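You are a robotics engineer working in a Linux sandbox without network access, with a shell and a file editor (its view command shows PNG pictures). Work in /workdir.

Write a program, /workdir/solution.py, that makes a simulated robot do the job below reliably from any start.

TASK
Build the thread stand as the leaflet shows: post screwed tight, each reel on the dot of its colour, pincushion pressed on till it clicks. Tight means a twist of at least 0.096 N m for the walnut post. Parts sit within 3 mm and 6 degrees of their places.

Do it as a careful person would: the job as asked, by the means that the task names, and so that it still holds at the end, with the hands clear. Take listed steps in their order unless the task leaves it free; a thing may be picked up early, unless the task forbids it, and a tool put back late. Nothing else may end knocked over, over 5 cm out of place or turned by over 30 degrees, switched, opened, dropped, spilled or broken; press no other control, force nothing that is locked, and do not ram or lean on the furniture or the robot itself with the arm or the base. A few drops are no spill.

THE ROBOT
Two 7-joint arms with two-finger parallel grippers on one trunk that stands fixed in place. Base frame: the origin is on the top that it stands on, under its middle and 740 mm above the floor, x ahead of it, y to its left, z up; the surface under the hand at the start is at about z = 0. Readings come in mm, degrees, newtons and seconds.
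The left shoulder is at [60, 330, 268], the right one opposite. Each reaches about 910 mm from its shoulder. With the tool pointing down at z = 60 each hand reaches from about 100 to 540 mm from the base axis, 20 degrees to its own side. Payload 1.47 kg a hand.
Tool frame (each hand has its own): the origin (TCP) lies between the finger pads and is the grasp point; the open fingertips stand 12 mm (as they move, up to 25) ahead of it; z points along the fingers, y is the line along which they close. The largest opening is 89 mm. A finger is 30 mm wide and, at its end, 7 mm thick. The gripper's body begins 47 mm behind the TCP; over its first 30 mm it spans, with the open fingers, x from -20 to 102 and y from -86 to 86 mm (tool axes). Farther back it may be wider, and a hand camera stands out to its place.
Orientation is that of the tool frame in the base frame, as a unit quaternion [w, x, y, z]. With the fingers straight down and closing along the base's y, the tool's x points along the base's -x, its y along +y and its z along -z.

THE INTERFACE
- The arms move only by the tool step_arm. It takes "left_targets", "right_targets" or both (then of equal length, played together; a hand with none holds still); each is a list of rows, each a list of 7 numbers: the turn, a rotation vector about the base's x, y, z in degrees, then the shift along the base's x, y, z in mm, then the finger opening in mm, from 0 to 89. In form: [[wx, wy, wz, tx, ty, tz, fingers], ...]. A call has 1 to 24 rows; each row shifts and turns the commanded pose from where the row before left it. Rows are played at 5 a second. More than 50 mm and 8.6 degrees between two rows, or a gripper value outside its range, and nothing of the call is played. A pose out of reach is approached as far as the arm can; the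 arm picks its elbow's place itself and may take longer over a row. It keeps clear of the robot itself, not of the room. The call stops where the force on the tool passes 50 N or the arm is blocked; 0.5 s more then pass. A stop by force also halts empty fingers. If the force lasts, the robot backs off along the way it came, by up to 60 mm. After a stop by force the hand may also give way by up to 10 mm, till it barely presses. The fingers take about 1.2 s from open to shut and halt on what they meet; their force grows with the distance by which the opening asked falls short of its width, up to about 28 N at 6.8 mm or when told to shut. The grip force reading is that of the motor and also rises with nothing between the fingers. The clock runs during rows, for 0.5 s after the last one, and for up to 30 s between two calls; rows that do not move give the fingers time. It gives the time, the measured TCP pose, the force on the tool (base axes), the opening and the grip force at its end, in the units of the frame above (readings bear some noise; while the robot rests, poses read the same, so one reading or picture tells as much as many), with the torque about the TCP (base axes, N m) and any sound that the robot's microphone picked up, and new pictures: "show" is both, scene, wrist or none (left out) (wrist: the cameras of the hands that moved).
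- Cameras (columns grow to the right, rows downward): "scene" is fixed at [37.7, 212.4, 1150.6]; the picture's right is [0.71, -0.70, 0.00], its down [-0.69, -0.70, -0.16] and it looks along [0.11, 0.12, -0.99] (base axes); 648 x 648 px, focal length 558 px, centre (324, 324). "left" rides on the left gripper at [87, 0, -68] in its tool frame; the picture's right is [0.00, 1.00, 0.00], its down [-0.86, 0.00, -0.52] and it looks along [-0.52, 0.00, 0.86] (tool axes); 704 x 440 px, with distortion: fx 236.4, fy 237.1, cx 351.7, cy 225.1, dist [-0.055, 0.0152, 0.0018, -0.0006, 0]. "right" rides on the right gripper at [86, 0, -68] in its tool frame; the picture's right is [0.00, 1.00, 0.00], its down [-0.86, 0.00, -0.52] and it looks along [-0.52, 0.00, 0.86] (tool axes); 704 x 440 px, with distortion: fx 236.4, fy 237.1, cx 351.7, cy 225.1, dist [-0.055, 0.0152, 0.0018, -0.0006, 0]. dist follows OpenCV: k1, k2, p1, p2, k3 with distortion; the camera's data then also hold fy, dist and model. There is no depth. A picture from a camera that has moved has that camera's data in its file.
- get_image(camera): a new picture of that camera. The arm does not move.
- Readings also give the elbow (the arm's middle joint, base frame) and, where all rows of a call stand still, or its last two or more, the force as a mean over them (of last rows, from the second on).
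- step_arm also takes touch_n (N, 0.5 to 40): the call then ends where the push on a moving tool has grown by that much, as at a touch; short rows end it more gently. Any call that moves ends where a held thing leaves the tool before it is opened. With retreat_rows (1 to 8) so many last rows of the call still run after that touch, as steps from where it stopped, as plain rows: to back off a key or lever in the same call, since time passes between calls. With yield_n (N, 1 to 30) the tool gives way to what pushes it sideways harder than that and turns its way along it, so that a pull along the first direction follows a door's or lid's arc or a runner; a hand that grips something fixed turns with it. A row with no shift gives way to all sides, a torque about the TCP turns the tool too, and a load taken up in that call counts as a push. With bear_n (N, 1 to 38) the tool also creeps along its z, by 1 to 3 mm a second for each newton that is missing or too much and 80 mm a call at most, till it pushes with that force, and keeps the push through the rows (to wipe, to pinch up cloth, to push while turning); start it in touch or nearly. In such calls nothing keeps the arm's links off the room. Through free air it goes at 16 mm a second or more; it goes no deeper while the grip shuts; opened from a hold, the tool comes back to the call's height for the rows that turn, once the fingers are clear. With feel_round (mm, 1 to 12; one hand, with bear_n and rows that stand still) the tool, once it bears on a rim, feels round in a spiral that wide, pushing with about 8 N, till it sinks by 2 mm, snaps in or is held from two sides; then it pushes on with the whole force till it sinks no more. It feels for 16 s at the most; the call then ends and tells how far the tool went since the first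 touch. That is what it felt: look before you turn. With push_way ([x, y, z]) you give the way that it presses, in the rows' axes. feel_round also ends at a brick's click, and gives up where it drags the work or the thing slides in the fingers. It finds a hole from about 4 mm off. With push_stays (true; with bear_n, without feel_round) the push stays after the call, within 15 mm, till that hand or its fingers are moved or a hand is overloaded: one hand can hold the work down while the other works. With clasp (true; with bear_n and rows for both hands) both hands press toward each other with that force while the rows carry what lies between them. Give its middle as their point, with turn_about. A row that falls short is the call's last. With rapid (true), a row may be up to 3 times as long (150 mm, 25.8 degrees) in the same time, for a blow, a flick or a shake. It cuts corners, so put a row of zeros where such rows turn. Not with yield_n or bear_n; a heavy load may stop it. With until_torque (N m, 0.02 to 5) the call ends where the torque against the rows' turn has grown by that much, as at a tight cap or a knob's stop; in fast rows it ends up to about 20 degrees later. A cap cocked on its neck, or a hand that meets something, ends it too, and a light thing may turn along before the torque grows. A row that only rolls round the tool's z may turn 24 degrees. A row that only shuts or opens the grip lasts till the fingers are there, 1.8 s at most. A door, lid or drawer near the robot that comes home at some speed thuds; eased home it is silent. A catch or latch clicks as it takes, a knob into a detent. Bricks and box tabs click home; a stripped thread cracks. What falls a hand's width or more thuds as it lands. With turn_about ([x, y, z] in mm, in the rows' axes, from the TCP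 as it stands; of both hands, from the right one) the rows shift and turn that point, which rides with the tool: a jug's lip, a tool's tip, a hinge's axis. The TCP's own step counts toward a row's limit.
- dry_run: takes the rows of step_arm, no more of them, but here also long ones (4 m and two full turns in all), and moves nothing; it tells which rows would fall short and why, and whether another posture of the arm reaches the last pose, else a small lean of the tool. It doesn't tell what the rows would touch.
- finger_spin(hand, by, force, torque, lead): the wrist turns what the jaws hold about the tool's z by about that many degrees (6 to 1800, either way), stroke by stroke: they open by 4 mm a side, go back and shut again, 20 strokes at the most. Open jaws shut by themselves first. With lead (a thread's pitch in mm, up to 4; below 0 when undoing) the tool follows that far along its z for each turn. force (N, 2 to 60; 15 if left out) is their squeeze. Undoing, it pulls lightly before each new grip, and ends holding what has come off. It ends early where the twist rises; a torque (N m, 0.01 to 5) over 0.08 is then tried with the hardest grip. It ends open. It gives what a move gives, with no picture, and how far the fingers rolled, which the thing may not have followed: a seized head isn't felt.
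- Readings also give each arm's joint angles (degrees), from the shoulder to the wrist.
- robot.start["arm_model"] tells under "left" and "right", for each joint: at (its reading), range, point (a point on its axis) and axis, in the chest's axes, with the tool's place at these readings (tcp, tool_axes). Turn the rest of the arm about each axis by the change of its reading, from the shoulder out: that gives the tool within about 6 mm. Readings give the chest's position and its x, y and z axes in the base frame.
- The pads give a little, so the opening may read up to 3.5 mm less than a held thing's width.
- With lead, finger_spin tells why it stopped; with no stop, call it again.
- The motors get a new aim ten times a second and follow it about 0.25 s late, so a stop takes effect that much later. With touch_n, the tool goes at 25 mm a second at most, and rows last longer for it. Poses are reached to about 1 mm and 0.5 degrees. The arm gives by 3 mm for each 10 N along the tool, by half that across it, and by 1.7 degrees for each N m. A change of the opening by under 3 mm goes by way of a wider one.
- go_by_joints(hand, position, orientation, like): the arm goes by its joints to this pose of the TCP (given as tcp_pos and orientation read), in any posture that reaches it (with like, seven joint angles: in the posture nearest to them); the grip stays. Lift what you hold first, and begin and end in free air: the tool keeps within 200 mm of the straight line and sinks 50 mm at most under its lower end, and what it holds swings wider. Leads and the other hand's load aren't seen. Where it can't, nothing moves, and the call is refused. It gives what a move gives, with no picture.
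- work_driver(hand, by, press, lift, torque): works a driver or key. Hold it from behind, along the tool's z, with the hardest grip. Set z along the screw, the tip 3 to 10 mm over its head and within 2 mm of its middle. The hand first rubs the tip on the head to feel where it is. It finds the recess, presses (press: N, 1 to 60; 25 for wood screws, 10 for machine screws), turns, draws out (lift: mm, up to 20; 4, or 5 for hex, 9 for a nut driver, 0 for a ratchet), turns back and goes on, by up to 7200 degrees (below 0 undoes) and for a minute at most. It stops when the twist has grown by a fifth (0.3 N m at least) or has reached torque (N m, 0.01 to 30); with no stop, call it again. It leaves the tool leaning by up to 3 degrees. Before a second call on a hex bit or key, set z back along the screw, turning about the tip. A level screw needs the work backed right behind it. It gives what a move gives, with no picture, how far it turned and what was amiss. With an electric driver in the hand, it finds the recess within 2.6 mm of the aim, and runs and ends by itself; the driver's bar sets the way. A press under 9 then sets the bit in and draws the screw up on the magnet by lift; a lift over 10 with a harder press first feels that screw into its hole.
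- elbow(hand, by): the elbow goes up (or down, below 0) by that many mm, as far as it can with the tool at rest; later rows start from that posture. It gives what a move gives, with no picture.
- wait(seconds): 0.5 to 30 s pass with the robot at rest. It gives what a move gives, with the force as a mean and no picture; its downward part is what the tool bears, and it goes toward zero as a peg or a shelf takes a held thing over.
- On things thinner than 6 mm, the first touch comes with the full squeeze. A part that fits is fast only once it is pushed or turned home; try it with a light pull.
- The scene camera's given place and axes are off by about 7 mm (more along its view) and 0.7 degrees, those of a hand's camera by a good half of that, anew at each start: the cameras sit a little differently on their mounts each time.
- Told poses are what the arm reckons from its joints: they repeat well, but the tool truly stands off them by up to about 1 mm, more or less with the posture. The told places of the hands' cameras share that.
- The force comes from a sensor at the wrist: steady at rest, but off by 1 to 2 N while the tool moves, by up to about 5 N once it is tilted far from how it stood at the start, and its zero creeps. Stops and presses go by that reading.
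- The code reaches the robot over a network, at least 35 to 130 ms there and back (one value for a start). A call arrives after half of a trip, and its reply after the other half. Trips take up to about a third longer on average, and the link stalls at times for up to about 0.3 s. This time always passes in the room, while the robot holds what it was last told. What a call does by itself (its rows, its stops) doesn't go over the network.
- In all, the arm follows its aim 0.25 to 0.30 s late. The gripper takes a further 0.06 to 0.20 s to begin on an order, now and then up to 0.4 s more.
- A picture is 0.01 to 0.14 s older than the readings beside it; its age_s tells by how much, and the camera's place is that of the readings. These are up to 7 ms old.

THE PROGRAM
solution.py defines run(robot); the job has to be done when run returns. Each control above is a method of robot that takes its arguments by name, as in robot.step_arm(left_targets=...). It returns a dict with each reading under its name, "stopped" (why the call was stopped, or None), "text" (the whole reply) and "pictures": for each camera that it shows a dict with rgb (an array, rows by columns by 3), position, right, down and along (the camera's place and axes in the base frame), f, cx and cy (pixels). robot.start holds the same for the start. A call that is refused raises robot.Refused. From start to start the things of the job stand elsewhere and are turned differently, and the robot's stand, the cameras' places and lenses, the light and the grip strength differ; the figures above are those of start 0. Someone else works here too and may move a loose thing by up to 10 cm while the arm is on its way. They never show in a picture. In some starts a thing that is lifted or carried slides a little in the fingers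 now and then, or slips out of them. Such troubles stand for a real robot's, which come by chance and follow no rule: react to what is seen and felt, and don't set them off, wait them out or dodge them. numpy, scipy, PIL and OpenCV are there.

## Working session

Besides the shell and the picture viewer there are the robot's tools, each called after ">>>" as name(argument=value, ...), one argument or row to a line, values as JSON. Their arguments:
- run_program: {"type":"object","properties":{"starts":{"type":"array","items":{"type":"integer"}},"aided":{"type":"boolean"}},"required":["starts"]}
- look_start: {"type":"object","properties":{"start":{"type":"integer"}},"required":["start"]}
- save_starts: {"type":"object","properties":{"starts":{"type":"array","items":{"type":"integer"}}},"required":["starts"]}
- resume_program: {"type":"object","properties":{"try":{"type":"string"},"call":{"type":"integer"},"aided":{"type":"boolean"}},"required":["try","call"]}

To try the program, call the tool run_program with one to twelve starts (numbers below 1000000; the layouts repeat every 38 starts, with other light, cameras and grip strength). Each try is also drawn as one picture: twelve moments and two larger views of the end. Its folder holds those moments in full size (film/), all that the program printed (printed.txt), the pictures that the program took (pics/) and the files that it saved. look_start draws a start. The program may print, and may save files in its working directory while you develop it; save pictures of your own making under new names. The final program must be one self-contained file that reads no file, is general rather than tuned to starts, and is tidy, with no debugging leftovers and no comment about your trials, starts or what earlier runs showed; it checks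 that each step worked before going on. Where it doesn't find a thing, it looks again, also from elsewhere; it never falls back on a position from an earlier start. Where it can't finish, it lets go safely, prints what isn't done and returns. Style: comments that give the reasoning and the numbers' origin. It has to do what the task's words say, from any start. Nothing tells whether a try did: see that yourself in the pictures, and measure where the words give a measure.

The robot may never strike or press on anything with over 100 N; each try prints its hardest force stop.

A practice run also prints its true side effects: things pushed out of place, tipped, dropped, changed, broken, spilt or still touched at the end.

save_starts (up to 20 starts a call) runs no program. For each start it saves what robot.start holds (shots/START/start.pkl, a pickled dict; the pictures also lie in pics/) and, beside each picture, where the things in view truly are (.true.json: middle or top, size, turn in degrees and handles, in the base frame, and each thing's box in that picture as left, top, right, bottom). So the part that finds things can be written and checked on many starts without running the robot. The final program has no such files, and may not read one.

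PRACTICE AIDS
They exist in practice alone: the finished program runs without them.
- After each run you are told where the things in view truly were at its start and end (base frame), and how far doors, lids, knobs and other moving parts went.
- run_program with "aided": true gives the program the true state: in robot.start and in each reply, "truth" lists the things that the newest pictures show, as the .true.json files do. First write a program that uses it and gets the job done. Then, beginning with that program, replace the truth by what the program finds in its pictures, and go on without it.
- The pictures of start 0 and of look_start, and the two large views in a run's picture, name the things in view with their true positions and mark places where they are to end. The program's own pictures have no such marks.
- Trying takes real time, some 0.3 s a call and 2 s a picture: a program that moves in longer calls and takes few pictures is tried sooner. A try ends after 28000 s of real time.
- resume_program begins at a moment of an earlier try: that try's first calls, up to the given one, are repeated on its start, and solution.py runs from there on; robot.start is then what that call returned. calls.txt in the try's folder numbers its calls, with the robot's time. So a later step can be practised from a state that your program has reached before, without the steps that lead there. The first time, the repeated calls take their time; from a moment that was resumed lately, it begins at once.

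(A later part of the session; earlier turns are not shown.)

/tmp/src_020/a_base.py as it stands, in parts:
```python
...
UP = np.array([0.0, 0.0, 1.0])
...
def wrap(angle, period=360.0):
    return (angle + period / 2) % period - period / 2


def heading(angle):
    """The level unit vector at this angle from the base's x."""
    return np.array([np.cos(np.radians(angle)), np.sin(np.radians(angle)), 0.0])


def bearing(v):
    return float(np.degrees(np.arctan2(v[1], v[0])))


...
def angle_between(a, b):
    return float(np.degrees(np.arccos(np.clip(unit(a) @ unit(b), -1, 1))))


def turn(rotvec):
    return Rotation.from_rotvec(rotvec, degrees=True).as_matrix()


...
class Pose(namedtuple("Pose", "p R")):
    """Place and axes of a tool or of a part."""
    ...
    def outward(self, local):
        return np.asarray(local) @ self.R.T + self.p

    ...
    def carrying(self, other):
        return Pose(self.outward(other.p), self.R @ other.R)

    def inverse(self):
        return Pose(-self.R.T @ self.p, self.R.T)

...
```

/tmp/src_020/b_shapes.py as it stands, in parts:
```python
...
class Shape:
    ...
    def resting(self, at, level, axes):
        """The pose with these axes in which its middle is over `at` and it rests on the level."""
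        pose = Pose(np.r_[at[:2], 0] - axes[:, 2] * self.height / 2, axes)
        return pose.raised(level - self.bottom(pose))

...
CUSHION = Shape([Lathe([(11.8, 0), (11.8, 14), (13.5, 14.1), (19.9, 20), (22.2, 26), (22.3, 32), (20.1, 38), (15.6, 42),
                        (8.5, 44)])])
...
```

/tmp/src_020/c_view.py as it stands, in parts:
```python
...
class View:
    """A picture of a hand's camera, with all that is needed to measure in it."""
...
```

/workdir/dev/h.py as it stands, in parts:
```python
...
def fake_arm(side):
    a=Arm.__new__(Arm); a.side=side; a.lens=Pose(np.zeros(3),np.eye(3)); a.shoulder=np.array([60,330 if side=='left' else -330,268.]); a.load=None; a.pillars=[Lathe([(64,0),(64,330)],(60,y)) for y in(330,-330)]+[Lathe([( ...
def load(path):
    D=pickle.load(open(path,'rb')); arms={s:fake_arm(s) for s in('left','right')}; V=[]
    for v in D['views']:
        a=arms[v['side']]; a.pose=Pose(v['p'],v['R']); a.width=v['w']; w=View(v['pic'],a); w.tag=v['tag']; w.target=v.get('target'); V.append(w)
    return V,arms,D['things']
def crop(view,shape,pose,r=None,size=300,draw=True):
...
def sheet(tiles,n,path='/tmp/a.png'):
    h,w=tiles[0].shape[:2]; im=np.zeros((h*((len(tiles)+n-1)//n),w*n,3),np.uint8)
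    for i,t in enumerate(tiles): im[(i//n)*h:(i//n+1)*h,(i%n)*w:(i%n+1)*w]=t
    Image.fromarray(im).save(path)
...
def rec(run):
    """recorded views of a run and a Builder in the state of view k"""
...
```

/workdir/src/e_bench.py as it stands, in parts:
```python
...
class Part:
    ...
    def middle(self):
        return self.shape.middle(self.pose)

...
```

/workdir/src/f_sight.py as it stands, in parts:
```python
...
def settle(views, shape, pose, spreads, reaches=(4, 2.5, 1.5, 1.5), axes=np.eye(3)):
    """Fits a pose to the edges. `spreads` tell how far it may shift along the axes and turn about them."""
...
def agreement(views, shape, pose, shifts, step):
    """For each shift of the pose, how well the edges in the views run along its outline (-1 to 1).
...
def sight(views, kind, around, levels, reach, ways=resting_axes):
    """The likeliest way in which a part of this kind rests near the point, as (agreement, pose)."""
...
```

```bash
cd /workdir; cat src/c_view.py; cat dev/h.py; cat dev/restore.py; grep -l "examine pincushion.* [4-9][0-9]\.[0-9]*$\|examine pincushion.* 1[0-9][0-9]\.[0-9]*$" runs/*/log.txt; grep "examine pincushion" runs/*/log.txt | awk '$NF>30' | cut -c1-130
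```

```text
# ---------------------------------------------------------------- pictures

def sample(image, pixels):
    """The image's values at these (column, row) places, interpolated; 0 outside."""
    flat = np.asarray(pixels, np.float32).reshape(-1, 2)
    padded = np.pad(flat, ((0, -len(flat) % 1024 + 1024), (0, 0))).reshape(-1, 1024, 2)
    values = cv2.remap(image, padded, None, cv2.INTER_LINEAR).reshape(-1, *image.shape[2:])
    return values[:len(flat)].reshape(*np.shape(pixels)[:-1], *image.shape[2:])


class View:
    """A picture of a hand's camera, with all that is needed to measure in it."""

    def __init__(self, picture, arm):
        self.arm, self.tool, self.opening = arm, arm.pose, arm.width
        self.rgb = picture["rgb"]
        axes = np.column_stack([picture[name] for name in ("right", "down", "along")])
        self.given = Pose(np.array(picture["position"], float), Rotation.from_matrix(axes).as_matrix())
        self.focal = np.array([picture["f"], picture.get("fy", picture["f"])])
        self.centre = np.array([picture["cx"], picture["cy"]])
        self.dist = np.array(picture.get("dist", np.zeros(5)), float)
        self.covering = []      # (shape, pose) of the known things that may hide others
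        self.kept = {}

    @property
    def camera(self):
        return self.given.carrying(self.arm.lens)

    def pixels(self, local):
        """Projects points of the camera's frame; those outside its field land far off."""
        k1, k2, p1, p2, k3 = self.dist
        depth = np.maximum(local[..., 2], 1e-3)
        x, y = np.clip(local[..., 0] / depth, -2.5, 2.5), np.clip(local[..., 1] / depth, -2.5, 2.5)
        r2 = x * x + y * y
        radial = 1 + r2 * (k1 + r2 * (k2 + r2 * k3))
        bent = np.stack([x * radial + 2 * p1 * x * y + p2 * (r2 + 2 * x * x),
                         y * radial + 2 * p2 * x * y + p1 * (r2 + 2 * y * y)], axis=-1)
        return bent * self.focal + self.centre

    def project(self, points):
        return self.pixels(self.camera.inward(points))

    def rays(self, pixels):
        """Directions, in the base frame, of the rays through these pixels."""
        matrix = np.array([[self.focal[0], 0, self.centre[0]], [0, self.focal[1], self.centre[1]], [0, 0, 1]])
        flat = cv2.undistortPoints(np.reshape(pixels, (-1, 1, 2)).astype(float), matrix, self.dist)[:, 0]
        return unit(np.c_[flat, np.ones(len(flat))] @ self.camera.R.T)

    def behind_hand(self, points, margin):
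        """Which points the hand's own fingers and body hide, taken `margin` mm fatter."""
        eye = self.tool.inward(self.camera.p)
        boxes = hand_boxes(round(self.opening))[:9]
        way = self.tool.inward(points)[:, None] - eye + 1e-9
        one, other = (boxes[:, 0] - margin - eye) / way, (boxes[:, 1] + margin - eye) / way
        enters, leaves = np.minimum(one, other).max(axis=2), np.maximum(one, other).min(axis=2)
        return ((enters < leaves) & (enters > 0) & (enters < 1)).any(axis=1)

    def behind_things(self, points):
        """Which points of a part the known things near it hide."""
        hidden = np.zeros(len(points), bool)
        for shape, pose in self.covering:
            if len(points) and spread(pose.p, points.mean(axis=0)) < 130:
                hidden |= shape.covers(pose.inward(points), pose.inward(self.camera.p))
        return hidden

    def behind_pillars(self, points):
        """Which points the arms' columns or the mast hide, or are inside them."""
        way = (self.camera.p - points)[..., :2]
        hidden = False
        for pillar in self.arm.pillars:
            offset = pillar.at[:2] - points[..., :2]
            share = ((offset * way).sum(axis=-1) / ((way ** 2).sum(axis=-1) + 1e-6)).clip(0, 1)
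            hidden |= np.linalg.norm(offset - share[..., None] * way, axis=-1) < pillar.r[0] - 8
        return hidden

    def inside(self, pixels, border=4):
        size = np.array(self.rgb.shape[1::-1])
        return ((pixels > border) & (pixels < size - 1 - border)).all(axis=-1)

    def remember(self, key, make):
        if key not in self.kept:
            self.kept[key] = make()

    @property
    def clear(self):
        """1 where the picture shows the room and not the hand."""
        def make():
            rows, columns = np.mgrid[2:self.rgb.shape[0]:4, 2:self.rgb.shape[1]:4]
            far = self.camera.p + 400 * self.rays(np.stack([columns, rows], axis=-1))
            hidden = self.behind_hand(far, 2.5).reshape(rows.shape)
            return cv2.resize((~hidden).astype(np.uint8), self.rgb.shape[1::-1], interpolation=cv2.INTER_NEAREST)
        return self.remember("clear", make)

    def shows(self, points):
        pixels = self.project(points)
        return self.inside(pixels) & (sample(self.clear, pixels) > 0) & ~self.behind_pillars(points)

    @property
    def tones(self):
        """Lightness, redness and blueness as logarithms of ratios, so that exposure and colour
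        cast only add a constant; the table's own tone is taken off, which removes that."""
        def make():
            red, green, blue = np.moveaxis(np.log(self.rgb.astype(np.float32) + 12), -1, 0)
            tones = np.dstack([(red + green + blue) / 3, red - green, blue - (red + green) / 2])
            some = cv2.resize(tones, None, fx=0.125, fy=0.125, interpolation=cv2.INTER_AREA).reshape(-1, 3)
            # Under any light the table is the commonest bright thing of a yellowish hue.
            wood = some[(some[:, 2] < -0.15) & (some[:, 1] < -0.6 * some[:, 2]) & (some[:, 1] > -0.05)
                        & (some[:, 0] > np.log(70))]
            return tones - np.median(wood if len(wood) > 50 else some, axis=0)
        return self.remember("tones", make)

    @property
    def texture(self):
        """How full of edges each neighbourhood is, and how many of them run across the others:
        the latter is high on small things and nil on wood grain and straight rims."""
        def make():
            tones = cv2.GaussianBlur(self.tones * np.float32([1, 2.5, 2]), (0, 0), 1)
            gx, gy = cv2.Scharr(tones, -1, 1, 0) / 32, cv2.Scharr(tones, -1, 0, 1) / 32
            squared = gx * gx + gy * gy
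            xx, yy, xy = (cv2.GaussianBlur((a * b).sum(-1) / (squared.sum(-1) + 0.04 ** 2), (0, 0), 4)
                          for a, b in ((gx, gx), (gy, gy), (gx, gy)))
            edges = cv2.GaussianBlur(squared[..., 0] / (squared[..., 0] + 0.06 ** 2), (0, 0), 5)
            return np.dstack([edges, xx + yy - np.hypot(xx - yy, 2 * xy)])
        return self.remember("texture", make)

    def grain(self, level):
        """How the edges run, at 1 / 2**level of the size: twice the gradient's angle as a vector
        whose length goes to 1 on a clear edge of any contrast."""
        def make():
            tones = self.tones * np.float32([1, 2.5, 2])
            for _ in range(level):
                tones = cv2.pyrDown(tones)
            gx, gy = cv2.Scharr(tones, -1, 1, 0) / 32, cv2.Scharr(tones, -1, 0, 1) / 32
            xx, yy, xy = (gx * gx).sum(-1), (gy * gy).sum(-1), (gx * gy).sum(-1)
            field = np.dstack([xx - yy, 2 * xy]) / (xx + yy + 0.05 ** 2)[..., None]
            return cv2.GaussianBlur(field, (0, 0), 0.6)
        return self.remember(("grain", level), make)

    def trace(self, shape, seen, spacing=3.0):
        """The shape's edges that show, when it has the pose `seen` in the camera's frame: their
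        points in the shape's frame, their pixels and their normals. Spacing is in pixels."""
        distance = np.linalg.norm(seen.outward([0, 0, shape.height / 2]))
        points, ways = shape.outline(seen.inverse().p, spacing * distance / self.focal[0])
        local = seen.outward(points)
        pixels = self.pixels(local)
        world = self.camera.outward(local)
        shown = self.inside(pixels) & ~self.behind_hand(world, 1.0) & ~self.behind_things(world)
        along = unit(self.pixels(seen.outward(points + 0.2 * ways)) - pixels)
        return points[shown], pixels[shown], np.c_[-along[:, 1], along[:, 0]][shown]

    def edges_near(self, pixels, normals, reach):
        """For each pixel, how far along its normal the nearest clear edge lies, and its weight."""
        image = self.remember("colours", lambda: cv2.GaussianBlur(self.rgb.astype(np.float32), (0, 0), 0.6))
        steps = np.arange(-reach - 1.5, reach + 1.6, 0.5)
        across = pixels[:, None] + steps[:, None] * normals[:, None]
        aside = np.c_[-normals[:, 1], normals[:, 0]][:, None]
        colours = sum(sample(image, across + k * aside) for k in (-1, 0, 1)) / 3
        change = (colours[:, 2:] - colours[:, :-2]) / (colours.mean(axis=(1, 2), keepdims=True) + 25)
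        grey = change.mean(axis=2, keepdims=True)
        slope = np.sqrt(grey[..., 0] ** 2 + 4 * ((change - grey) ** 2).sum(axis=2))
        before, here, after = slope[:, :-2], slope[:, 1:-1], slope[:, 2:]
        offsets = steps[2:-2] + 0.25 * (after - before) / np.maximum(2 * here - before - after, 1e-6)
        merit = np.where((here >= before) & (here > after), here / (1 + (steps[2:-2] / reach) ** 2), 0)
        best = (np.arange(len(pixels)), merit.argmax(axis=1))
        strength = np.where(merit[best] > 0, here[best], 0)
        return np.where(strength > 0, offsets[best], 0), strength ** 2 / (strength ** 2 + 0.05 ** 2)


def fit(views, shape, seen_by, spreads, reaches=(4, 2.5, 1.5, 1.5)):
    """Moves a shape until its outline lies on the edges in the views. seen_by(x, view) is its
    pose in a view's camera frame for the unknowns x, which start at 0 and are expected within
    `spreads`. Returns x and the share of the outline that found an edge within a pixel."""
    spreads = np.array(spreads, float)
    x, support = np.zeros(len(spreads)), 0.0
    for reach in reaches:
        marks = []
        for view in views:
            points, pixels, normals = view.trace(shape, seen_by(x, view))
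            if len(points) >= 8:
                offsets, weights = view.edges_near(pixels, normals, reach)
                marks.append((view, points, pixels + offsets[:, None] * normals, normals, weights))
        if not marks:
            return x, 0.0

        def gaps(x):
            return np.concatenate([((view.pixels(seen_by(x, view).outward(points)) - found) * normals).sum(axis=1)
                                   for view, points, found, normals, _ in marks])

        weights = np.concatenate([mark[4] for mark in marks])
        for _ in range(4):
            gap = gaps(x)
            slopes = np.column_stack([(gaps(x + 0.01 * one) - gap) / 0.01 for one in np.eye(len(x))])
            # Edges are good to about half a pixel, but neighbours err together: hence the low trust.
            trust = weights / (1 + (gap / (0.35 * reach)) ** 2)
            x = x - np.linalg.solve(slopes.T @ (trust[:, None] * slopes) + np.diag(spreads ** -2),
                                    slopes.T @ (trust * gap) + x / spreads ** 2)
        support = float(np.mean(weights * (np.abs(gaps(x)) < 1.0)))
    return x, support

import sys,pickle,glob,types,os
sys.path.insert(0,'/workdir')
src=''.join(open(f).read() for f in sorted(glob.glob('/workdir/src/*.py')))
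exec(compile(src,'src','exec'),globals())
from PIL import Image
np.set_printoptions(precision=2,suppress=True,linewidth=170)
def fake_arm(side):
    a=Arm.__new__(Arm); a.side=side; a.lens=Pose(np.zeros(3),np.eye(3)); a.shoulder=np.array([60,330 if side=='left' else -330,268.]); a.load=None; a.pillars=[Lathe([(64,0),(64,330)],(60,y)) for y in(330,-330)]+[Lathe([(52,0),(52,130)])]; return a
def load(path):
    D=pickle.load(open(path,'rb')); arms={s:fake_arm(s) for s in('left','right')}; V=[]
    for v in D['views']:
        a=arms[v['side']]; a.pose=Pose(v['p'],v['R']); a.width=v['w']; w=View(v['pic'],a); w.tag=v['tag']; w.target=v.get('target'); V.append(w)
    return V,arms,D['things']
def crop(view,shape,pose,r=None,size=300,draw=True):
    seen=view.camera.inverse().carrying(pose); c=view.pixels(seen.outward([0,0,shape.height/2]))
    if r is None: r=1.25*max(shape.radius,shape.height/2)*236/seen.outward([0,0,shape.height/2])[2]+4
    k=size/(2*r); M=np.array([[k,0,size/2-k*c[0]],[0,k,size/2-k*c[1]]])
    im=cv2.warpAffine(view.rgb,M,(size,size),flags=cv2.INTER_CUBIC)
    if draw:
        _,px,n=view.trace(shape,seen,2.0)
        for q in px@M[:,:2].T+M[:,2]: cv2.circle(im,(int(q[0]*16),int(q[1]*16)),16,(0,255,255),-1,cv2.LINE_AA,4)
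    return im[::-1,::-1]
def sheet(tiles,n,path='/tmp/a.png'):
    h,w=tiles[0].shape[:2]; im=np.zeros((h*((len(tiles)+n-1)//n),w*n,3),np.uint8)
    for i,t in enumerate(tiles): im[(i//n)*h:(i//n+1)*h,(i%n)*w:(i%n+1)*w]=t
    Image.fromarray(im).save(path)
def truth_pose(t):
    return Pose(np.array([*t['centre'][:2],t['foot_top_z'][0]],float),turn([0,0,t['yaw']]))
def load2(s):
    f=f'/workdir/runs/008_start{s}/data.pkl'; L=pickle.load(open('/tmp/lens2.pkl','rb')); V,arms,things=load(f)
    for side,a in arms.items(): a.lens=Pose(*L[f,side])
    return V,arms,things,Pose(*L[f])
S8=[2,4,11,12,14,15,18,22,25,32,36,3]
def _f(x):
    if isinstance(x, np.ndarray): return "[" + " ".join(f"{v:.1f}" for v in x.ravel()) + "]"
    if isinstance(x, (float, np.floating)): return f"{x:.2f}"
    if isinstance(x, dict): return " ".join(f"{k}={_f(v)}" for k, v in x.items())
    return str(x)
QUIET=[False]
def note(*a):
    if not QUIET[0]: print(*map(_f,a))
def desc(a,t): return f"r{a.radius(t.p):.0f} roll{wrap(t.azimuth-a.bearing(t.p)):.0f} t{t.tilt:.0f}"
def rec(run):
    """recorded views of a run and a Builder in the state of view k"""
    D=pickle.load(open(f'/workdir/runs/{run}/rec.pkl','rb')); s=int(run.split('start')[1])%38
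    st=pickle.load(open(f'/workdir/shots/{s}/start.pkl','rb')); B=Builder(types.SimpleNamespace(start=st)); B.top,B.bare,B.boards,B.clutter=[q.astype(float) for q in D['chart']]
    for a,l in zip(B.arms,D['lens']): a.lens=Pose(*l)
    def at(k,state=True):
        v=D['views'][k]; a=B.arms[v['side']=='right']; a.pose=a.told=Pose(v['p'],v['R']); a.width=v['w']
        if state:
            for b in B.arms: b.load=None
            for p,(q,f) in zip(B.parts,v['parts']): p.pose=q and Pose(*q); p.fitted=f
            if v['load']: a.load=B.parts[v['load']]; a.grasp=Pose(*v['grasp'])
        w=View(dict(v['pic'],rgb=cv2.imdecode(v['pic']['rgb'],-1)),a); w.rec=v; return w
    return B,at,D
def overlay(view,items,scale=1):
    im=cv2.resize(view.rgb,None,fx=scale,fy=scale,interpolation=cv2.INTER_CUBIC)
    for shape,pose in items:
        _,px,n=view.trace(shape,view.camera.inverse().carrying(pose),4.0)
        for q in (px+.5)*scale-.5: cv2.circle(im,(int(q[0]*16),int(q[1]*16)),14,(0,255,255),-1,cv2.LINE_AA,4)
    return im
"""prints a practice hook that restores the program's own knowledge at view k of a recorded run"""
import sys,pickle,zlib,base64,numpy as np,re
run,k=sys.argv[1],int(sys.argv[2]); lost=eval(sys.argv[3]) if len(sys.argv)>3 else None
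D=pickle.load(open(f'/workdir/runs/{run}/rec.pkl','rb')); v=D['views'][k]
sw=[int(x) for x in re.search(r'swings (\d+) (\d+)',open(f'/workdir/runs/{run}/log.txt').read()).groups()]
S=dict(chart=[np.asarray(q).round().astype(np.int16) for q in D['chart']],lens=D['lens'],parts=v['parts'],sw=sw,lost=lost)
print(f'''
import zlib, base64
def _build(self):
    S = pickle.loads(zlib.decompress(base64.b64decode({base64.b64encode(zlib.compress(pickle.dumps(S),9))!r})))
    self.top, self.bare, self.boards, self.clutter = [q.astype(float) for q in S["chart"]]
    for a, l, s in zip(self.arms, S["lens"], S["sw"]): a.lens = Pose(*l); self.swings[a] = s
    for p, (q, f) in zip(self.parts, S["parts"]):
        p.pose = q and Pose(*q); p.fitted = f
        if p.colour: p.tint = np.eye(4)[list(THREADS).index(p.colour)] * 0.2
    if self.post.fitted: self.post.place, self.post.pin = BOSS_TOP * UP, STUD_TOP - BOSS_TOP
    self.foot_found = self.foot.pose.p
    if S["lost"]:
        p = self.parts[S["lost"][0]]; p.lose(np.array(S["lost"][1], float)); p.handled = True
    for p in self.parts[1:]:
        if not p.fitted: self.insist(self.add, p)
Builder.build = _build
''')
runs/013_start28/log.txt
runs/019_start180/log.txt
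runs/023_start253/log.txt
runs/013_start28/log.txt:701s #488 v68 examine pincushion 0.84 0.77 [321.0 -149.5 19.2] 70.84
runs/013_start28/log.txt:703s #490 v69 examine pincushion 0.85 0.79 [320.8 -149.3 19.1] 69.96
runs/019_start180/log.txt:949s #588 v104 examine pincushion 0.84 0.77 [321.2 -150.8 19.1] 70.64
runs/019_start180/log.txt:951s #590 v105 examine pincushion 0.84 0.80 [321.1 -150.7 19.6] 68.84
runs/019_start180/log.txt:1064s #663 v114 examine pincushion 0.87 0.80 [376.0 27.8 18.1] 66.40
runs/019_start180/log.txt:1066s #665 v115 examine pincushion 0.92 0.88 [375.5 27.6 18.0] 65.93
runs/023_start253/log.txt:1436s #1460 v125 examine pincushion 0.87 0.80 [269.4 -614.6 19.0] 71.13
runs/023_start253/log.txt:1438s #1462 v126 examine pincushion 0.88 0.83 [269.6 -614.6 19.5] 70.12
```

```bash
cd /workdir/dev; cat > cush.py <<'EOF'
from h import *
import json
def pic(run,name,width=60.):
    d=f'/workdir/runs/{run}/pics/{name}'; c=json.load(open(d+'.json')); c['rgb']=np.array(Image.open(d+'.png').convert('RGB'))
    a=fake_arm(name.split('_')[1]); C=Pose(np.array(c['position']),Rotation.from_matrix(np.column_stack([c['right'],c['down'],c['along']])).as_matrix())
    m=Pose(np.array([87.,0,-68]),Rotation.from_matrix(np.column_stack([[0,1,0],[-.857,0,-.515],[-.515,0,.857]])).as_matrix())
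    a.pose=C.carrying(m.inverse()); a.width=width
    return View(c,a)
def show(p): return f"mid {CUSHION.middle(p).round(1)} az {bearing(p.axis):.0f} lean {angle_between(p.axis,UP):.0f}"
if __name__=='__main__':
    R='027_start492933'
    V={n:pic(R,f'{n}_left',w) for n,w in((532,43),(547,60),(553,60),(555,60),(563,43),(566,43))}
    for n,v in V.items(): print(n,v.tool.p.round(1),round(wrap(v.tool.azimuth)),round(v.tool.tilt))
    tiles=[]
    for n in (547,553,555):
        v=V[n]; c=V[555].tool.p+0
        s,p=sight([v],'pincushion',V[532].tool.outward([0,0,12]),[0],30); print(n,round(s,2),show(p)); tiles.append(crop(v,CUSHION,p))
    mid=CUSHION.middle(p)
    for n in (547,553,555):
        v=V[n]; out=[]
        for az in range(-180,180,10):
            q=CUSHION.resting(mid,0,turn(70*heading(az-90+180)))
            q,_=settle([v],CUSHION,q,[4,4,1.5,.01,.01,.01],(6,4,2.5,1.5))
            out.append((round(bearing(q.axis)),round(float(agreement([v],CUSHION,q,np.zeros((1,3)),1)[0]),2)))
        print(n,sorted(out))
        tiles.append(crop(v,CUSHION,p,draw=False))
    for run,ks in (('013_start28',(68,69)),('019_start180',(104,105,114,115)),('023_start253',(125,126))):
        B,at,D=rec(run)
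        for k in ks:
            try:
                v=at(k+1); q=B.cushion.pose; v=at(k,False); tiles.append(crop(v,CUSHION,q)); print(run,k,show(q),round(wrap(v.tool.azimuth)),round(v.tool.tilt))
            except Exception as e: print(run,k,e)
    sheet(tiles,3)
EOF
python cush.py
```

```text
532 [381.1 111.7  60.3] 0 60
547 [429.8 111.7 127.6] 0 -28
553 [403.1 106.4 134.5] -26 -10
555 [392.3 110.9  74.8] -26 -10
563 [480.2 -46.7 206.5] 0 55
566 [480.7 -46.8 181.5] 0 54
547 0.69 mid [387.5 114.4  17.6] az -29 lean 69
553 0.6 mid [395.3 110.4  20.6] az -7 lean 0
555 0.64 mid [388.3 114.8  17.4] az -43 lean 70
547 [(-170, 0.3), (-160, 0.5), (-150, 0.5), (-140, 0.47), (-130, 0.43), (-120, 0.41), (-110, 0.32), (-100, 0.26), (-90, 0.38), (-80, 0.53), (-70, 0.58), (-60, 0.59), (-50, 0.59), (-40, 0.65), (-30, 0.71), (-20, 0.64), (-10, 0.62), (0, 0.62), (10, 0.6), (20, 0.61), (30, 0.62), (40, 0.59), (50, 0.34), (60, 0.26), (70, 0.19), (80, 0.13), (90, 0.22), (100, 0.12), (110, 0.2), (120, 0.23), (130, 0.23), (140, 0.21), (150, 0.17), (160, 0.19), (170, 0.29), (180, 0.24)]
553 [(-170, 0.29), (-160, 0.27), (-150, 0.25), (-140, 0.28), (-130, 0.28), (-120, 0.22), (-110, 0.31), (-100, 0.35), (-90, 0.53), (-80, 0.52), (-70, 0.52), (-60, 0.61), (-50, 0.66), (-40, 0.66), (-30, 0.63), (-20, 0.62), (-10, 0.54), (0, 0.53), (10, 0.5), (20, 0.27), (30, 0.25), (40, 0.22), (50, 0.28), (60, 0.24), (70, 0.21), (80, 0.16), (90, 0.1), (100, 0.29), (110, 0.25), (120, 0.16), (130, 0.14), (140, 0.18), (150, 0.13), (160, 0.15), (170, 0.28), (180, 0.46)]
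555 [(-170, 0.17), (-160, 0.2), (-150, 0.32), (-140, 0.25), (-130, 0.25), (-120, 0.23), (-110, 0.25), (-100, 0.41), (-90, 0.47), (-80, 0.44), (-70, 0.55), (-60, 0.58), (-50, 0.67), (-40, 0.59), (-30, 0.54), (-20, 0.52), (-10, 0.5), (0, 0.54), (10, 0.31), (20, 0.29), (30, 0.22), (40, 0.19), (50, 0.22), (60, 0.17), (70, 0.11), (80, 0.11), (90, 0.04), (100, 0.17), (110, 0.09), (120, 0.16), (130, 0.2), (140, 0.2), (150, 0.21), (160, 0.31), (170, 0.26), (180, 0.26)]
013_start28 68 mid [ 321.  -149.5   19.2] az -1 lean 71 2 0
013_start28 69 mid [ 321.  -148.7   58.6] az -1 lean 70 0 0
019_start180 104 mid [ 321.2 -150.8   19.1] az -0 lean 71 1 0
019_start180 105 mid [ 320.4 -150.5   59.3] az -1 lean 69 0 0
019_start180 114 mid [376.   27.8  18.1] az 95 lean 66 97 -10
019_start180 115 mid [375.5  27.6  18. ] az 92 lean 66 95 -10
023_start253 125 mid [ 269.4 -614.6   19. ] az 3 lean 71 2 0
023_start253 126 mid [ 269.3 -614.7   59.6] az 3 lean 70 4 0
```

View /tmp/a.png

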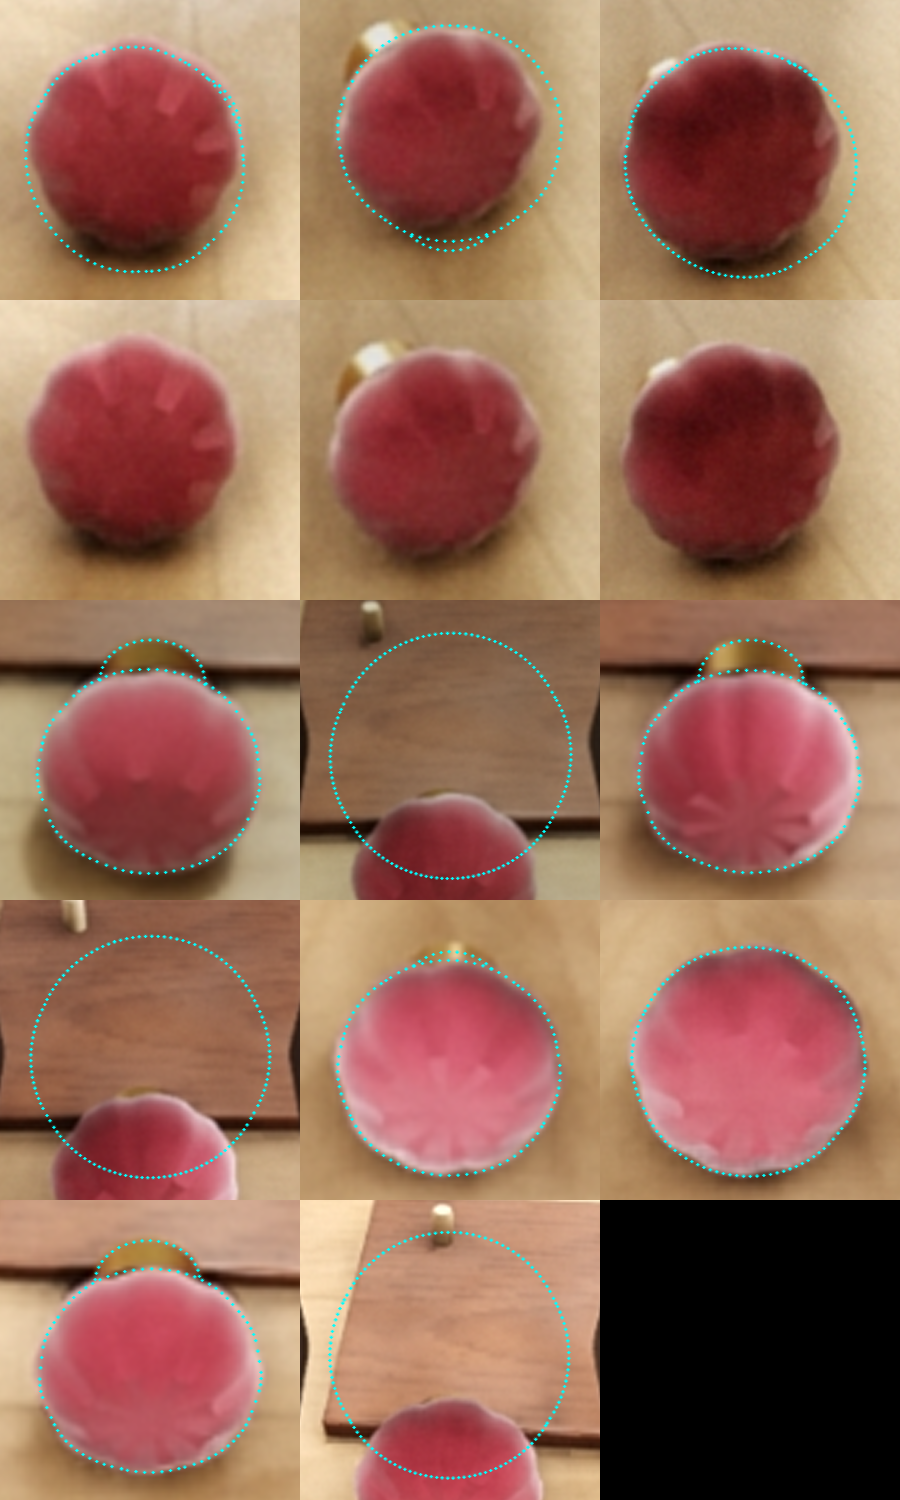

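```bash
cd /workdir; grep -h " feel " runs/*/log.txt | sed -E 's/^[^|]*\|//' | sed -E 's/-?[0-9]+(\.[0-9]+)?/N/g' | sort | uniq -c | sort -rn | cut -c1-330 | head; echo; grep -h -B2 -A3 " feel " runs/0[12]*/log.txt | grep -A2 "slide pincushion" | cut -c1-250 | head -30; echo; grep -h " press " runs/01[3-9]*/log.txt runs/02*/log.txt | awk '{print $5}' | sort | uniq -c; grep -h "slide pincushion" runs/01[6-9]*/log.txt runs/02*/log.txt | cut -c1-100 | awk '{print $6,$7,$8,$9,$10,$11}' | tr '\n' ';' | cut -c1-2500
```

```text
     17  the left tool went since the first touch: [N, N, N] | stopped in row N (left hand): it sank and bears again, or is held from two sides; the commanded pose is now the measured one
     16  the right tool went since the first touch: [N, N, N] | heard: snap | stopped in row N (right hand): it sank and bears again, or is held from two sides; the commanded pose is now the measured one
     16  the left tool went since the first touch: [N, N, N] | heard: snap | stopped in row N (left hand): it sank and bears again, or is held from two sides; the commanded pose is now the measured one
      2  the right tool went since the first touch: [N, N, N] | stopped in row N (right hand): it sank and bears again, or is held from two sides; the commanded pose is now the measured one
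      2  the right tool went since the first touch: [N, N, N]
      1  the right tool went since the first touch: [N, N, N] | heard: snap | stops so far: N | stopped in row N (right hand): it sank and bears again, or is held from two sides; the commanded pose is now the measured one
      1  the left tool went since the first touch: [N, N, N] | heard: snap | hardest press of base, trunk or arm so far: N N | stops so far: N | stopped in row N (left hand): it sank and bears again, or is held from two sides; the commanded pose is now the measur
      1  the left tool went since the first touch: [N, N, N] | head pan, tilt: [N, N] | heard: snap | stopped in row N (left hand): it sank and bears again, or is held from two sides; the commanded pose is now the measured one
      1  stops so far: N | stopped in row N (left hand): the arm was blocked (arm near the robot's body); the commanded pose is now the measured one
      1  left_tcp_pos: [N, N, N] | left_orientation: [N, N, N, N] | left_ft_force: [N, N, N] | left_mean force: [N, N, N] | left_moment: [N, N, N] | left_gripper_width: N | left_grasp_force: N | left_joint angles: [N, N, N, N, N, N, N] | left_elbow: [N, N, N] | right_tcp_pos: [N, N, N] | right_orientation: [N, N.

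693s #425 v71 slide pincushion [0.6 0.9 14.2] [-0.3 0.1 0.8] stopped in row 4 (right hand): the force 
699s #426 v71 feel [0.6 -0.9 1.3] [-0.4 0.6 5.9] right joints allow a turn about the tool's z of: [100.0, -270.0] | the right tool went since the first touch: [0.0, -1.8, -12.8] | heard: snap | stopped in row 3 (right hand): it sank and bears again, 
700s #427 v71 slide pincushion [0.0 0.2 1.3] [-1.9 0.9 0.8] stopped in row 3 (right hand): the force 
703s #428 v71 press 10 [255.0 -197.9 164.6] [-4.5 -1.5 9.3] right joints allow a turn about the tool's z of: [100.0, -270.0]
705s #429 v71 press 15 [255.0 -197.8 164.6] [-6.0 -2.9 14.1] right joints allow a turn about the tool's z of: [100.0, -270.0]
--
739s #450 v78 slide pincushion [1.2 0.2 12.4] [0.4 0.7 -0.1] stopped in row 5 (left hand): the force  
742s #451 v78 feel [0.8 0.5 1.0] [1.1 2.7 2.7] left joints allow a turn about the tool's z of: [280.0, -190.0] | the left tool went since the first touch: [-0.5, 0.4, -0.8] | heard: snap | stopped in row 3 (left hand): it sank and bears again, or is 
743s #452 v78 slide pincushion [0.0 0.0 1.0] [-1.4 0.5 0.2] stopped in row 3 (left hand): the force  
746s #453 v78 press 10 [243.8 199.4 164.1] [-5.0 3.5 9.4] left joints allow a turn about the tool's z of: [270.0, -190.0]
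748s #454 v78 press 15 [243.8 199.3 164.1] [-7.2 4.9 14.2] left joints allow a turn about the tool's z of: [270.0, -190.0]
--
691s #408 v80 slide pincushion [0.4 0.1 14.2] [-0.7 -1.3 1.5] stopped in row 5 (right hand): the force 
697s #409 v80 feel [0.9 -0.7 1.0] [-1.1 -0.8 6.8] right joints allow a turn about the tool's z of: [180.0, -190.0] | the right tool went since the first touch: [0.5, -0.6, -12.8] | heard: snap | stopped in row 3 (right hand): it sank and bears again,
698s #410 v80 slide pincushion [0.0 0.1 1.0] [-1.2 -2.0 0.3] stopped in row 4 (right hand): the force 
701s #411 v80 press 10 [544.4 -72.8 163.1] [-5.6 -3.4 9.0] right joints allow a turn about the tool's z of: [180.0, -190.0]
703s #412 v80 press 15 [544.5 -72.8 163.1] [-8.1 -3.9 14.2] right joints allow a turn about the tool's z of: [180.0, -190.0]
--
745s #442 v85 slide pincushion [0.2 0.0 13.3] [-0.8 -1.1 1.5] stopped in row 5 (right hand): the force 
752s #443 v85 feel [1.3 -1.2 0.6] [-1.1 -0.8 6.5] right joints allow a turn about the tool's z of: [180.0, -190.0] | the right tool went since the first touch: [0.9, -1.2, -12.6] | heard: snap | stopped in row 3 (right hand): it sank and bears again,
753s #444 v85 slide pincushion [0.0 0.0 0.6] [-1.4 -0.5 1.5] stopped in row 3 (right hand): the force 
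756s #445 v85 press 10 [546.1 -73.8 163.5] [-5.0 -1.1 8.9] right joints allow a turn about the tool's z of: [180.0, -190.0]
758s #446 v85 press 15 [546.2 -73.8 163.5] [-7.5 -1.9 14.0] right joints allow a turn about the tool's z of: [180.0, -190.0]
--
798s #476 v90 slide pincushion [0.4 -0.1 14.0] [-0.5 -0.7 1.4] stopped in row 4 (right hand): the force 
804s #477 v90 feel [1.0 -1.0 0.7] [-1.4 -0.9 6.7] right joints allow a turn about the tool's z of: [180.0, -200.0] | the right tool went since the first touch: [0.4, -0.8, -13.0] | heard: snap | stopped in row 3 (right hand): it sank and bears again,
806s #478 v90 slide pincushion [0.0 0.0 0.7] [-1.3 -0.2 1.5] stopped in row 3 (right hand): the force 
808s #479 v90 press 10 [544.9 -73.7 163.3] [-4.4 -1.5 8.6] right joints allow a turn about the tool's z of: [180.0, -200.0]
810s #480 v90 press 15 [545.0 -73.7 163.3] [-7.0 -2.3 14.1] right joints allow a turn about the tool's z of: [180.0, -200.0]
--

      4 10
      4 16
      1 [-1.5
[-0.3 -0.1 13.1] [-0.4 0.3 1.2];[0.8 0.5 0.6] [-0.2 0.5 1.2];[-0.6 0.4 10.9] [-0.9 0.3 0.2];[-0.3 0.3 11.0] [-1.3 0.1 1.1];[0.1 0.0 -0.3] [-0.8 -0.3 0.7];[0.1 -0.4 14.0] [0.6 0.0 0.8];[0.0 -0.3 14.0] [0.6 -0.1 0.9];[0.0 0.0 1.5] [0.5 -0.1 0.8];[0.4 -0.6 13.9] [-0.5 -0.3 -0.7];[-0.2 -0.1 2.3] [-1.2 -0.2 0.6];[-0.4 -0.2 0.4] [-1.0 0.5 -0.9];[-0.0 -0.4 12.8] [0.1 0.1 0.9];[0.6 -0.1 12.7] [0.0 0.1 0.8];[0.0 -0.9 1.9] [0.2 -0.8 0.0];[-0.5 0.5 11.4] [-0.8 -0.3 -0.1];[-0.9 -0.1 0.4] [-2.5 0.1 -1.7];[-0.2 -0.2 11.7] [-0.3 0.8 0.6];[0.0 0.0 11.6] [-0.5 0.7 0.9];[0.0 0.0 0.1] [-0.2 0.1 0.6];[-0.9 -0.6 0.3] [-0.1 -0.5 -0.6];[0.9 0.0 12.9] [-0.8 -0.6 0.9];[-0.3 -0.3 12.6] [-0.9 -0.9 0.7];[0.2 0.1 0.2] [-0.8 -0.1 0.8];[-0.1 0.8 12.9] [0.1 0.6 0.2];[0.2 -0.5 13.2] [-0.2 1.2 0.5];[0.0 0.0 3.4] [-0.4 0.7 0.6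];[0.5 -0.2 12.4] [-0.8 0.6 1.2];[0.2 0.1 12.4] [-0.8 0.9 1.4];[0.3 0.1 0.1] [-0.8 0.0 0.8];[0.2 -0.3 0.2] [1.8 -0.6 -0.6];[-0.4 0.1 11.5] [-0.8 0.0 -0.6];[0.8 -0.4 11.0] [-0.5 0.1 -1.3];[0.0 0.0 0.1] [-1.4 0.5 0.1];[0.2 0.0 11.4] [-1.4 -0.1 0.3];[-0.0 -0.1 11.4] [-1.4 -0.5 0.4];[0.2 0.1 0.0] [-1.6 -0.8 0.8];[-0.3 0.6 14.8] [0.5 -1.1 0.0];[-0.2 0.4 14.8] [0.1 -0.6 0.8];[0.1 0.0 1.8] [1.1 -1.0 -0.1];[-0.2 0.0 12.4] [-1.2 1.0 0.6];[-0.0 0.1 12.2] [-1.3 0.8 0.7];[0.2 -0.2 0.2] [-1.4 0.8 0.7];[0.0 0.1 1.1] [-0.7 -0.4 -1.2];[-0.1 -0.5 1.0] [0.5 -1.9 -0.2];[-0.2 0.1 12.5] [-0.7 -0.2 0.7];[-0.2 0.1 11.2] [-0.4 -0.4 -0.4];[0.0 0.0 0.6] [-0.4 -0.3 0.9];[0.2 0.0 7.4] [-1.5 -0.3 -1.0];[-0.6 0.2 0.2] [-1.3 0.5 0.2];[-0.2 0.1 11.2] [-0.2 0.3 -0.3];[-0.1 0.4 0.2] [-0.8 -0.3 1.4];[0.5 0.1 12.7] [0.0 0.7 0.0];[-0.1 0.2 10.5] [-0.8 1.1 -0.8];[0.0 0.0 0.1] [0.0 0.5 0.2];[0.4 0.0 13.3] [-0.3 -0.3 0.4];[-1.3 -0.3 0.9] [-2.1 -1.0 -1.3];[-0.1 -0.4 13.4] [0.0 -0.6 0.9];[-0.1 0.7 12.1] [-0.8 -0.7 0.8];[0.3 0.1 0.8] [-0.3 -0.4 0.9];[-0.1 0.3 12.6] [-1.0 0.5 0.5];[-0.1 0.0 12.2] [-0.8 0.1 0.1];[-0.2 0.0 0.7] [-2.4 0.1 0.9];[-0.6 -0.3 11.8] [-0.9 0.4 0.4];[-0.3 0.0 11.8] [-1.1 0.5 0.3];[0.2 -0.2 0.7] [-0.5 -0.4 0.4];[-0.5 0.4 11.2] [1.4 0.5 -1.2];[-0.6 0.2 0.6] [1.5 0.7 -2.3];[0.0 -0.2 12.3] [-0.6 1.0 0.1];[-0.2 0.1 12.0] [-0.8 1.5 0.0];[0.1 0.0 0.6] [-0.4 0.8 0.1];[0.3 -0.4 13.1] [-0.9 0.3 0.6];[0.2 -0.3 13.1] [-1.1 0.1 0.5];[0.0 0.0 3.9] [-0.8 0.0 0.6];[-0.0 0.4 11.7] [-0.5 0.6 0.9];[-0.4 0.1 0.2] [-1.2 2.0 -0.9];[-0.9 0.2 0.5] [-0.7 -0.7 -1.1];[0.0 0.0 2.9] [0.4 -1.1 -1.2];[-0.5 0.0 0.4] [0.3 0.2 -2.7];[-0.1 -0.3 1.0] [0.5 -0.5 -3.1];[-0.0 -0.6 12.5] [-0.3 0.3 0.8];[0.1 -0.3 12.5] [-0.1 0.4 0
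```

```bash
cd /workdir; grep -n "pincushion" runs/019_start180/log.txt runs/023_start253/log.txt runs/013_start28/log.txt runs/*_start35/log.txt | grep -v "reach\|neighbour" | cut -c1-170 | head -90
```

```text
runs/019_start180/log.txt:5:153s #119 v22 found pincushion ? 0.68 [320.7 -150.2 17.8] 69.98 [0.0 0.0 0.0 0.0]
runs/019_start180/log.txt:223:931s #583 v103 found pincushion  0.73 [321.1 -150.7 18.7] 70.40 [0.0 0.0 0.0 0.0]
runs/019_start180/log.txt:226:931s #585 v103 plan pincushion right False 16.00 3.37 r322 th34 roll-33 t0
runs/019_start180/log.txt:227:949s #588 v104 examine pincushion 0.84 0.77 [321.2 -150.8 19.1] 70.64
runs/019_start180/log.txt:228:951s #590 v105 examine pincushion 0.84 0.80 [321.1 -150.7 19.6] 68.84
runs/019_start180/log.txt:229:955s #592 v105 grip pincushion 45.20 [0.3 -0.5 0.1]
runs/019_start180/log.txt:231:958s #595 v105 set down pincushion r425 th41 roll-41 t60 [380.3 -50.0 37.3]
runs/019_start180/log.txt:232:961s #598 v106 grasp pincushion 0.73 0.73 45.20 [0.1 0.2 -0.1] [-0.0 -0.0 0.0]
runs/019_start180/log.txt:236:976s #608 v106 plan pincushion right True 16.00 0.29 r432 th40 roll-40 t0
runs/019_start180/log.txt:237:979s #611 v107 examine pincushion 0.93 0.86 [386.9 -50.6 22.4] 0.00
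runs/019_start180/log.txt:238:981s #613 v108 examine pincushion 0.91 0.83 [387.5 -50.9 23.4] 0.00
runs/019_start180/log.txt:239:985s #615 v108 grip pincushion 45.20 [0.4 -0.8 -0.1]
runs/019_start180/log.txt:241:988s #618 v108 mount pincushion r576 th68 roll-38 t0
runs/019_start180/log.txt:242:990s #620 v108 WIDTH pincushion 45.20 0.00 [351.5 84.6 174.6] stopped in row 8 (right hand): the held thing left the tool; the commanded pos
runs/019_start180/log.txt:244:1032s #648 v113 found pincushion  0.67 [375.6 28.4 18.8] 66.28 [0.0 0.0 0.0 0.0]
runs/019_start180/log.txt:247:1061s #660 v113 plan pincushion right True 16.00 0.29 r483 th49 roll47 t-10
runs/019_start180/log.txt:248:1064s #663 v114 examine pincushion 0.87 0.80 [376.0 27.8 18.1] 66.40
runs/019_start180/log.txt:249:1066s #665 v115 examine pincushion 0.92 0.88 [375.5 27.6 18.0] 65.93
runs/019_start180/log.txt:250:1070s #667 v115 grip pincushion 45.20 [0.6 -0.8 -0.0]
runs/019_start180/log.txt:252:1073s #670 v115 mount pincushion r566 th68 roll-8 t56
runs/019_start180/log.txt:253:1076s #673 v116 grasp pincushion 0.58 0.68 45.20 [1.3 0.1 2.2] [-0.0 0.0 -0.0]
runs/019_start180/log.txt:255:1079s #676 v117 grasp pincushion 0.62 0.62 45.20 [0.4 -0.1 -0.1] [-0.0 -0.0 -0.0]
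runs/019_start180/log.txt:258:1083s #679 v117 slide pincushion [-0.3 0.6 14.8] [0.5 -1.1 0.0] 45.20 stopped in row 4 (right hand): the force
runs/019_start180/log.txt:259:1084s #680 v117 slide pincushion [-0.2 0.4 14.8] [0.1 -0.6 0.8] 45.20 stopped in row 4 (right hand): the force
runs/019_start180/log.txt:262:1093s #682 v117 slide pincushion [0.1 0.0 1.8] [1.1 -1.0 -0.1] 45.20 stopped in row 4 (right hand): the force
runs/019_start180/log.txt:264:1096s #685 v118 sits pincushion 0.83 [-0.1 1.0 -0.3] [-0.0 0.0 0.2]
runs/023_start253/log.txt:20:138s #123 v22 found pincushion  0.84 [41.4 -727.5 21.5] 0.00 [0.0 0.0 0.0 0.0]
runs/023_start253/log.txt:1316:1381s #1425 v117 plan pincushion right True 16.00 0.29 r398 th-93 roll93 t0
runs/023_start253/log.txt:1317:1385s #1428 v118 examine pincushion 0.92 0.85 [40.8 -726.4 20.7] 0.00
runs/023_start253/log.txt:1318:1387s #1430 v119 examine pincushion 0.89 0.80 [41.1 -725.9 21.4] 0.00
runs/023_start253/log.txt:1319:1392s #1432 v119 grip pincushion 44.70 [0.5 -0.8 0.1]
runs/023_start253/log.txt:1321:1394s #1435 v119 mount pincushion r200 th29 roll-29 t-0
runs/023_start253/log.txt:1322:1398s #1437 v119 WIDTH pincushion 44.70 0.00 [309.6 -498.5 81.2] stopped in row 11 (right hand): the held thing left the tool; the commande
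runs/023_start253/log.txt:1324:1420s #1455 v124 found pincushion  0.72 [269.6 -615.1 18.2] 69.87 [0.0 0.0 0.0 0.0]
runs/023_start253/log.txt:1327:1420s #1457 v124 plan pincushion right False 16.00 1.93 r358 th-53 roll55 t0
runs/023_start253/log.txt:1328:1436s #1460 v125 examine pincushion 0.87 0.80 [269.4 -614.6 19.0] 71.13
runs/023_start253/log.txt:1329:1438s #1462 v126 examine pincushion 0.88 0.83 [269.6 -614.6 19.5] 70.12
runs/023_start253/log.txt:1330:1443s #1464 v126 grip pincushion 45.30 [0.5 -0.7 0.1]
runs/023_start253/log.txt:1332:1445s #1467 v126 set down pincushion r382 th-47 roll47 t60 [319.9 -610.0 37.2]
runs/023_start253/log.txt:1333:1448s #1470 v127 grasp pincushion 0.11 0.11 44.70 [-1.1 0.0 0.6] [0.0 -0.0 -0.0]
runs/023_start253/log.txt:1337:1465s #1480 v127 plan pincushion right True 16.00 0.50 r389 th-46 roll-119 t0
runs/023_start253/log.txt:1338:1470s #1483 v128 examine pincushion 0.83 0.83 [339.5 -613.9 21.3] 0.00
runs/023_start253/log.txt:1339:1472s #1485 v129 examine pincushion 0.87 0.77 [339.5 -614.0 20.9] 0.00
runs/023_start253/log.txt:1340:1477s #1487 v129 grip pincushion 45.30 [0.3 -0.7 -0.1]
runs/023_start253/log.txt:1342:1479s #1490 v129 mount pincushion r200 th29 roll1 t-0
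runs/023_start253/log.txt:1343:1487s #1494 v130 grasp pincushion 0.56 0.56 44.70 [0.0 0.4 1.7] [0.0 -0.0 0.4]
runs/023_start253/log.txt:1345:1490s #1497 v131 grasp pincushion 0.60 0.60 44.70 [0.2 -0.3 0.6] [0.0 0.0 -0.0]
runs/023_start253/log.txt:1348:1493s #1500 v131 slide pincushion [0.7 -0.0 13.8] [0.6 -0.8 0.1] 44.70 stopped in row 4 (right hand): the force
runs/023_start253/log.txt:1349:1495s #1501 v131 slide pincushion [-0.5 -0.2 13.9] [-0.2 -0.9 0.9] 44.70 stopped in row 4 (right hand): the force
runs/023_start253/log.txt:1351:1501s #1503 v131 slide pincushion [0.1 0.0 1.5] [0.4 -1.0 0.2] 44.70 stopped in row 4 (right hand): the force
runs/023_start253/log.txt:1353:1505s #1505 v131 WIDTH pincushion 44.70 59.70 [234.4 -232.2 162.4] 
runs/023_start253/log.txt:1354:1507s #1506 v131 WIDTH pincushion 59.70 44.70 [235.1 -232.6 162.6] 
runs/023_start253/log.txt:1359:1512s #1510 v132 sits pincushion 0.84 [-0.9 -1.1 -0.6] [0.0 0.0 0.3]
runs/013_start28/log.txt:5:151s #120 v22 found pincushion 0.64 [320.0 -152.3 20.0] 69.93 [0.0 0.0 0.0 0.0]
runs/013_start28/log.txt:290:697s #485 v67 plan pincushion left False 16.00 1.35 r551 th-61 roll63 t0
runs/013_start28/log.txt:291:701s #488 v68 examine pincushion 0.84 0.77 [321.0 -149.5 19.2] 70.84
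runs/013_start28/log.txt:292:703s #490 v69 examine pincushion 0.85 0.79 [320.8 -149.3 19.1] 69.96
runs/013_start28/log.txt:293:708s #492 v69 grip pincushion 45.20 [0.3 -0.2 1.0]
runs/013_start28/log.txt:295:710s #495 v69 set down pincushion r496 th-50 roll50 t70 [378.2 -50.0 33.5]
runs/013_start28/log.txt:296:713s #498 v70 grasp pincushion 0.64 0.64 45.20 [-0.5 -0.3 1.1] [0.0 0.0 -0.0]
runs/013_start28/log.txt:300:730s #509 v70 plan pincushion left True 16.00 0.29 r504 th-49 roll49 t0
runs/013_start28/log.txt:301:733s #512 v71 examine pincushion 0.88 0.81 [389.1 -49.3 20.5] 0.00
runs/013_start28/log.txt:302:735s #514 v72 examine pincushion 0.90 0.85 [388.5 -49.7 20.1] 0.00
runs/013_start28/log.txt:303:739s #516 v72 grip pincushion 45.20 [0.2 -0.5 1.1]
runs/013_start28/log.txt:305:742s #519 v72 mount pincushion r250 th-30 roll30 t0
runs/013_start28/log.txt:306:745s #522 v73 grasp pincushion 0.80 0.80 45.20 [-0.6 -0.7 1.6] [-0.0 0.0 -0.1]
runs/013_start28/log.txt:308:748s #525 v74 grasp pincushion 0.79 0.79 45.20 [-0.1 0.2 -0.1] [-0.0 0.0 -0.0]
runs/013_start28/log.txt:311:752s #528 v74 slide pincushion [0.6 -0.0 12.4] [-0.2 -0.3 1.2] 45.20 stopped in row 5 (left hand): the force 
runs/013_start28/log.txt:313:754s #529 v74 slide pincushion [-0.5 0.2 -0.2] [0.3 -0.9 -1.7] 45.20 stopped in row 9 (left hand): the force 
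runs/013_start28/log.txt:315:757s #532 v75 sits pincushion 0.85 [-1.4 0.0 -1.2] [-0.0 -0.0 2.3]
runs/011_start35/log.txt:5:164s #107 v22 found pincushion 0.91 [653.4 44.2 22.6] 3.85 [0.0 0.0 0.0 0.0]
runs/011_start35/log.txt:345:1711s #1018 v188 END ['thimble', 'thimble', 'pincushion'] cpu 360.66
runs/012_start35/log.txt:5:128s #107 v22 found pincushion 0.83 [654.7 44.8 20.9] 0.00 [0.0 0.0 0.0 0.0]
runs/012_start35/log.txt:261:659s #458 v65 END ['thimble', 'pincushion'] cpu 154.75
runs/013_start35/log.txt:5:123s #105 v22 found pincushion 0.89 [653.6 44.6 22.2] 0.00 [0.0 0.0 0.0 0.0]
runs/013_start35/log.txt:271:652s #458 v70 plan pincushion left True 16.00 0.29 r657 th-26 roll56 t10
runs/013_start35/log.txt:272:659s #461 v71 examine pincushion 0.91 0.84 [652.9 42.4 21.6] 0.00
runs/013_start35/log.txt:273:661s #463 v72 examine pincushion 0.90 0.83 [653.2 42.4 21.8] 0.00
runs/013_start35/log.txt:274:665s #465 v72 grip pincushion 45.20 [0.7 0.2 0.4]
runs/013_start35/log.txt:276:668s #468 v72 mount pincushion r576 th-42 roll42 t10
runs/013_start35/log.txt:277:671s #471 v73 grasp pincushion 0.63 0.63 45.20 [-0.7 1.1 -0.3] [-0.0 0.0 -0.0]
runs/013_start35/log.txt:279:674s #474 v74 grasp pincushion 0.64 0.64 45.20 [-0.3 0.2 -0.2] [-0.0 0.0 -0.0]
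runs/013_start35/log.txt:283:678s #477 v74 slide pincushion [-0.5 -0.2 -0.2] [1.1 0.1 -1.8] 45.20 stopped in row 10 (left hand): the force
runs/013_start35/log.txt:285:681s #480 v75 sits pincushion 0.85 [-0.5 -0.5 -1.4] [0.0 -0.0 -3.6]
```

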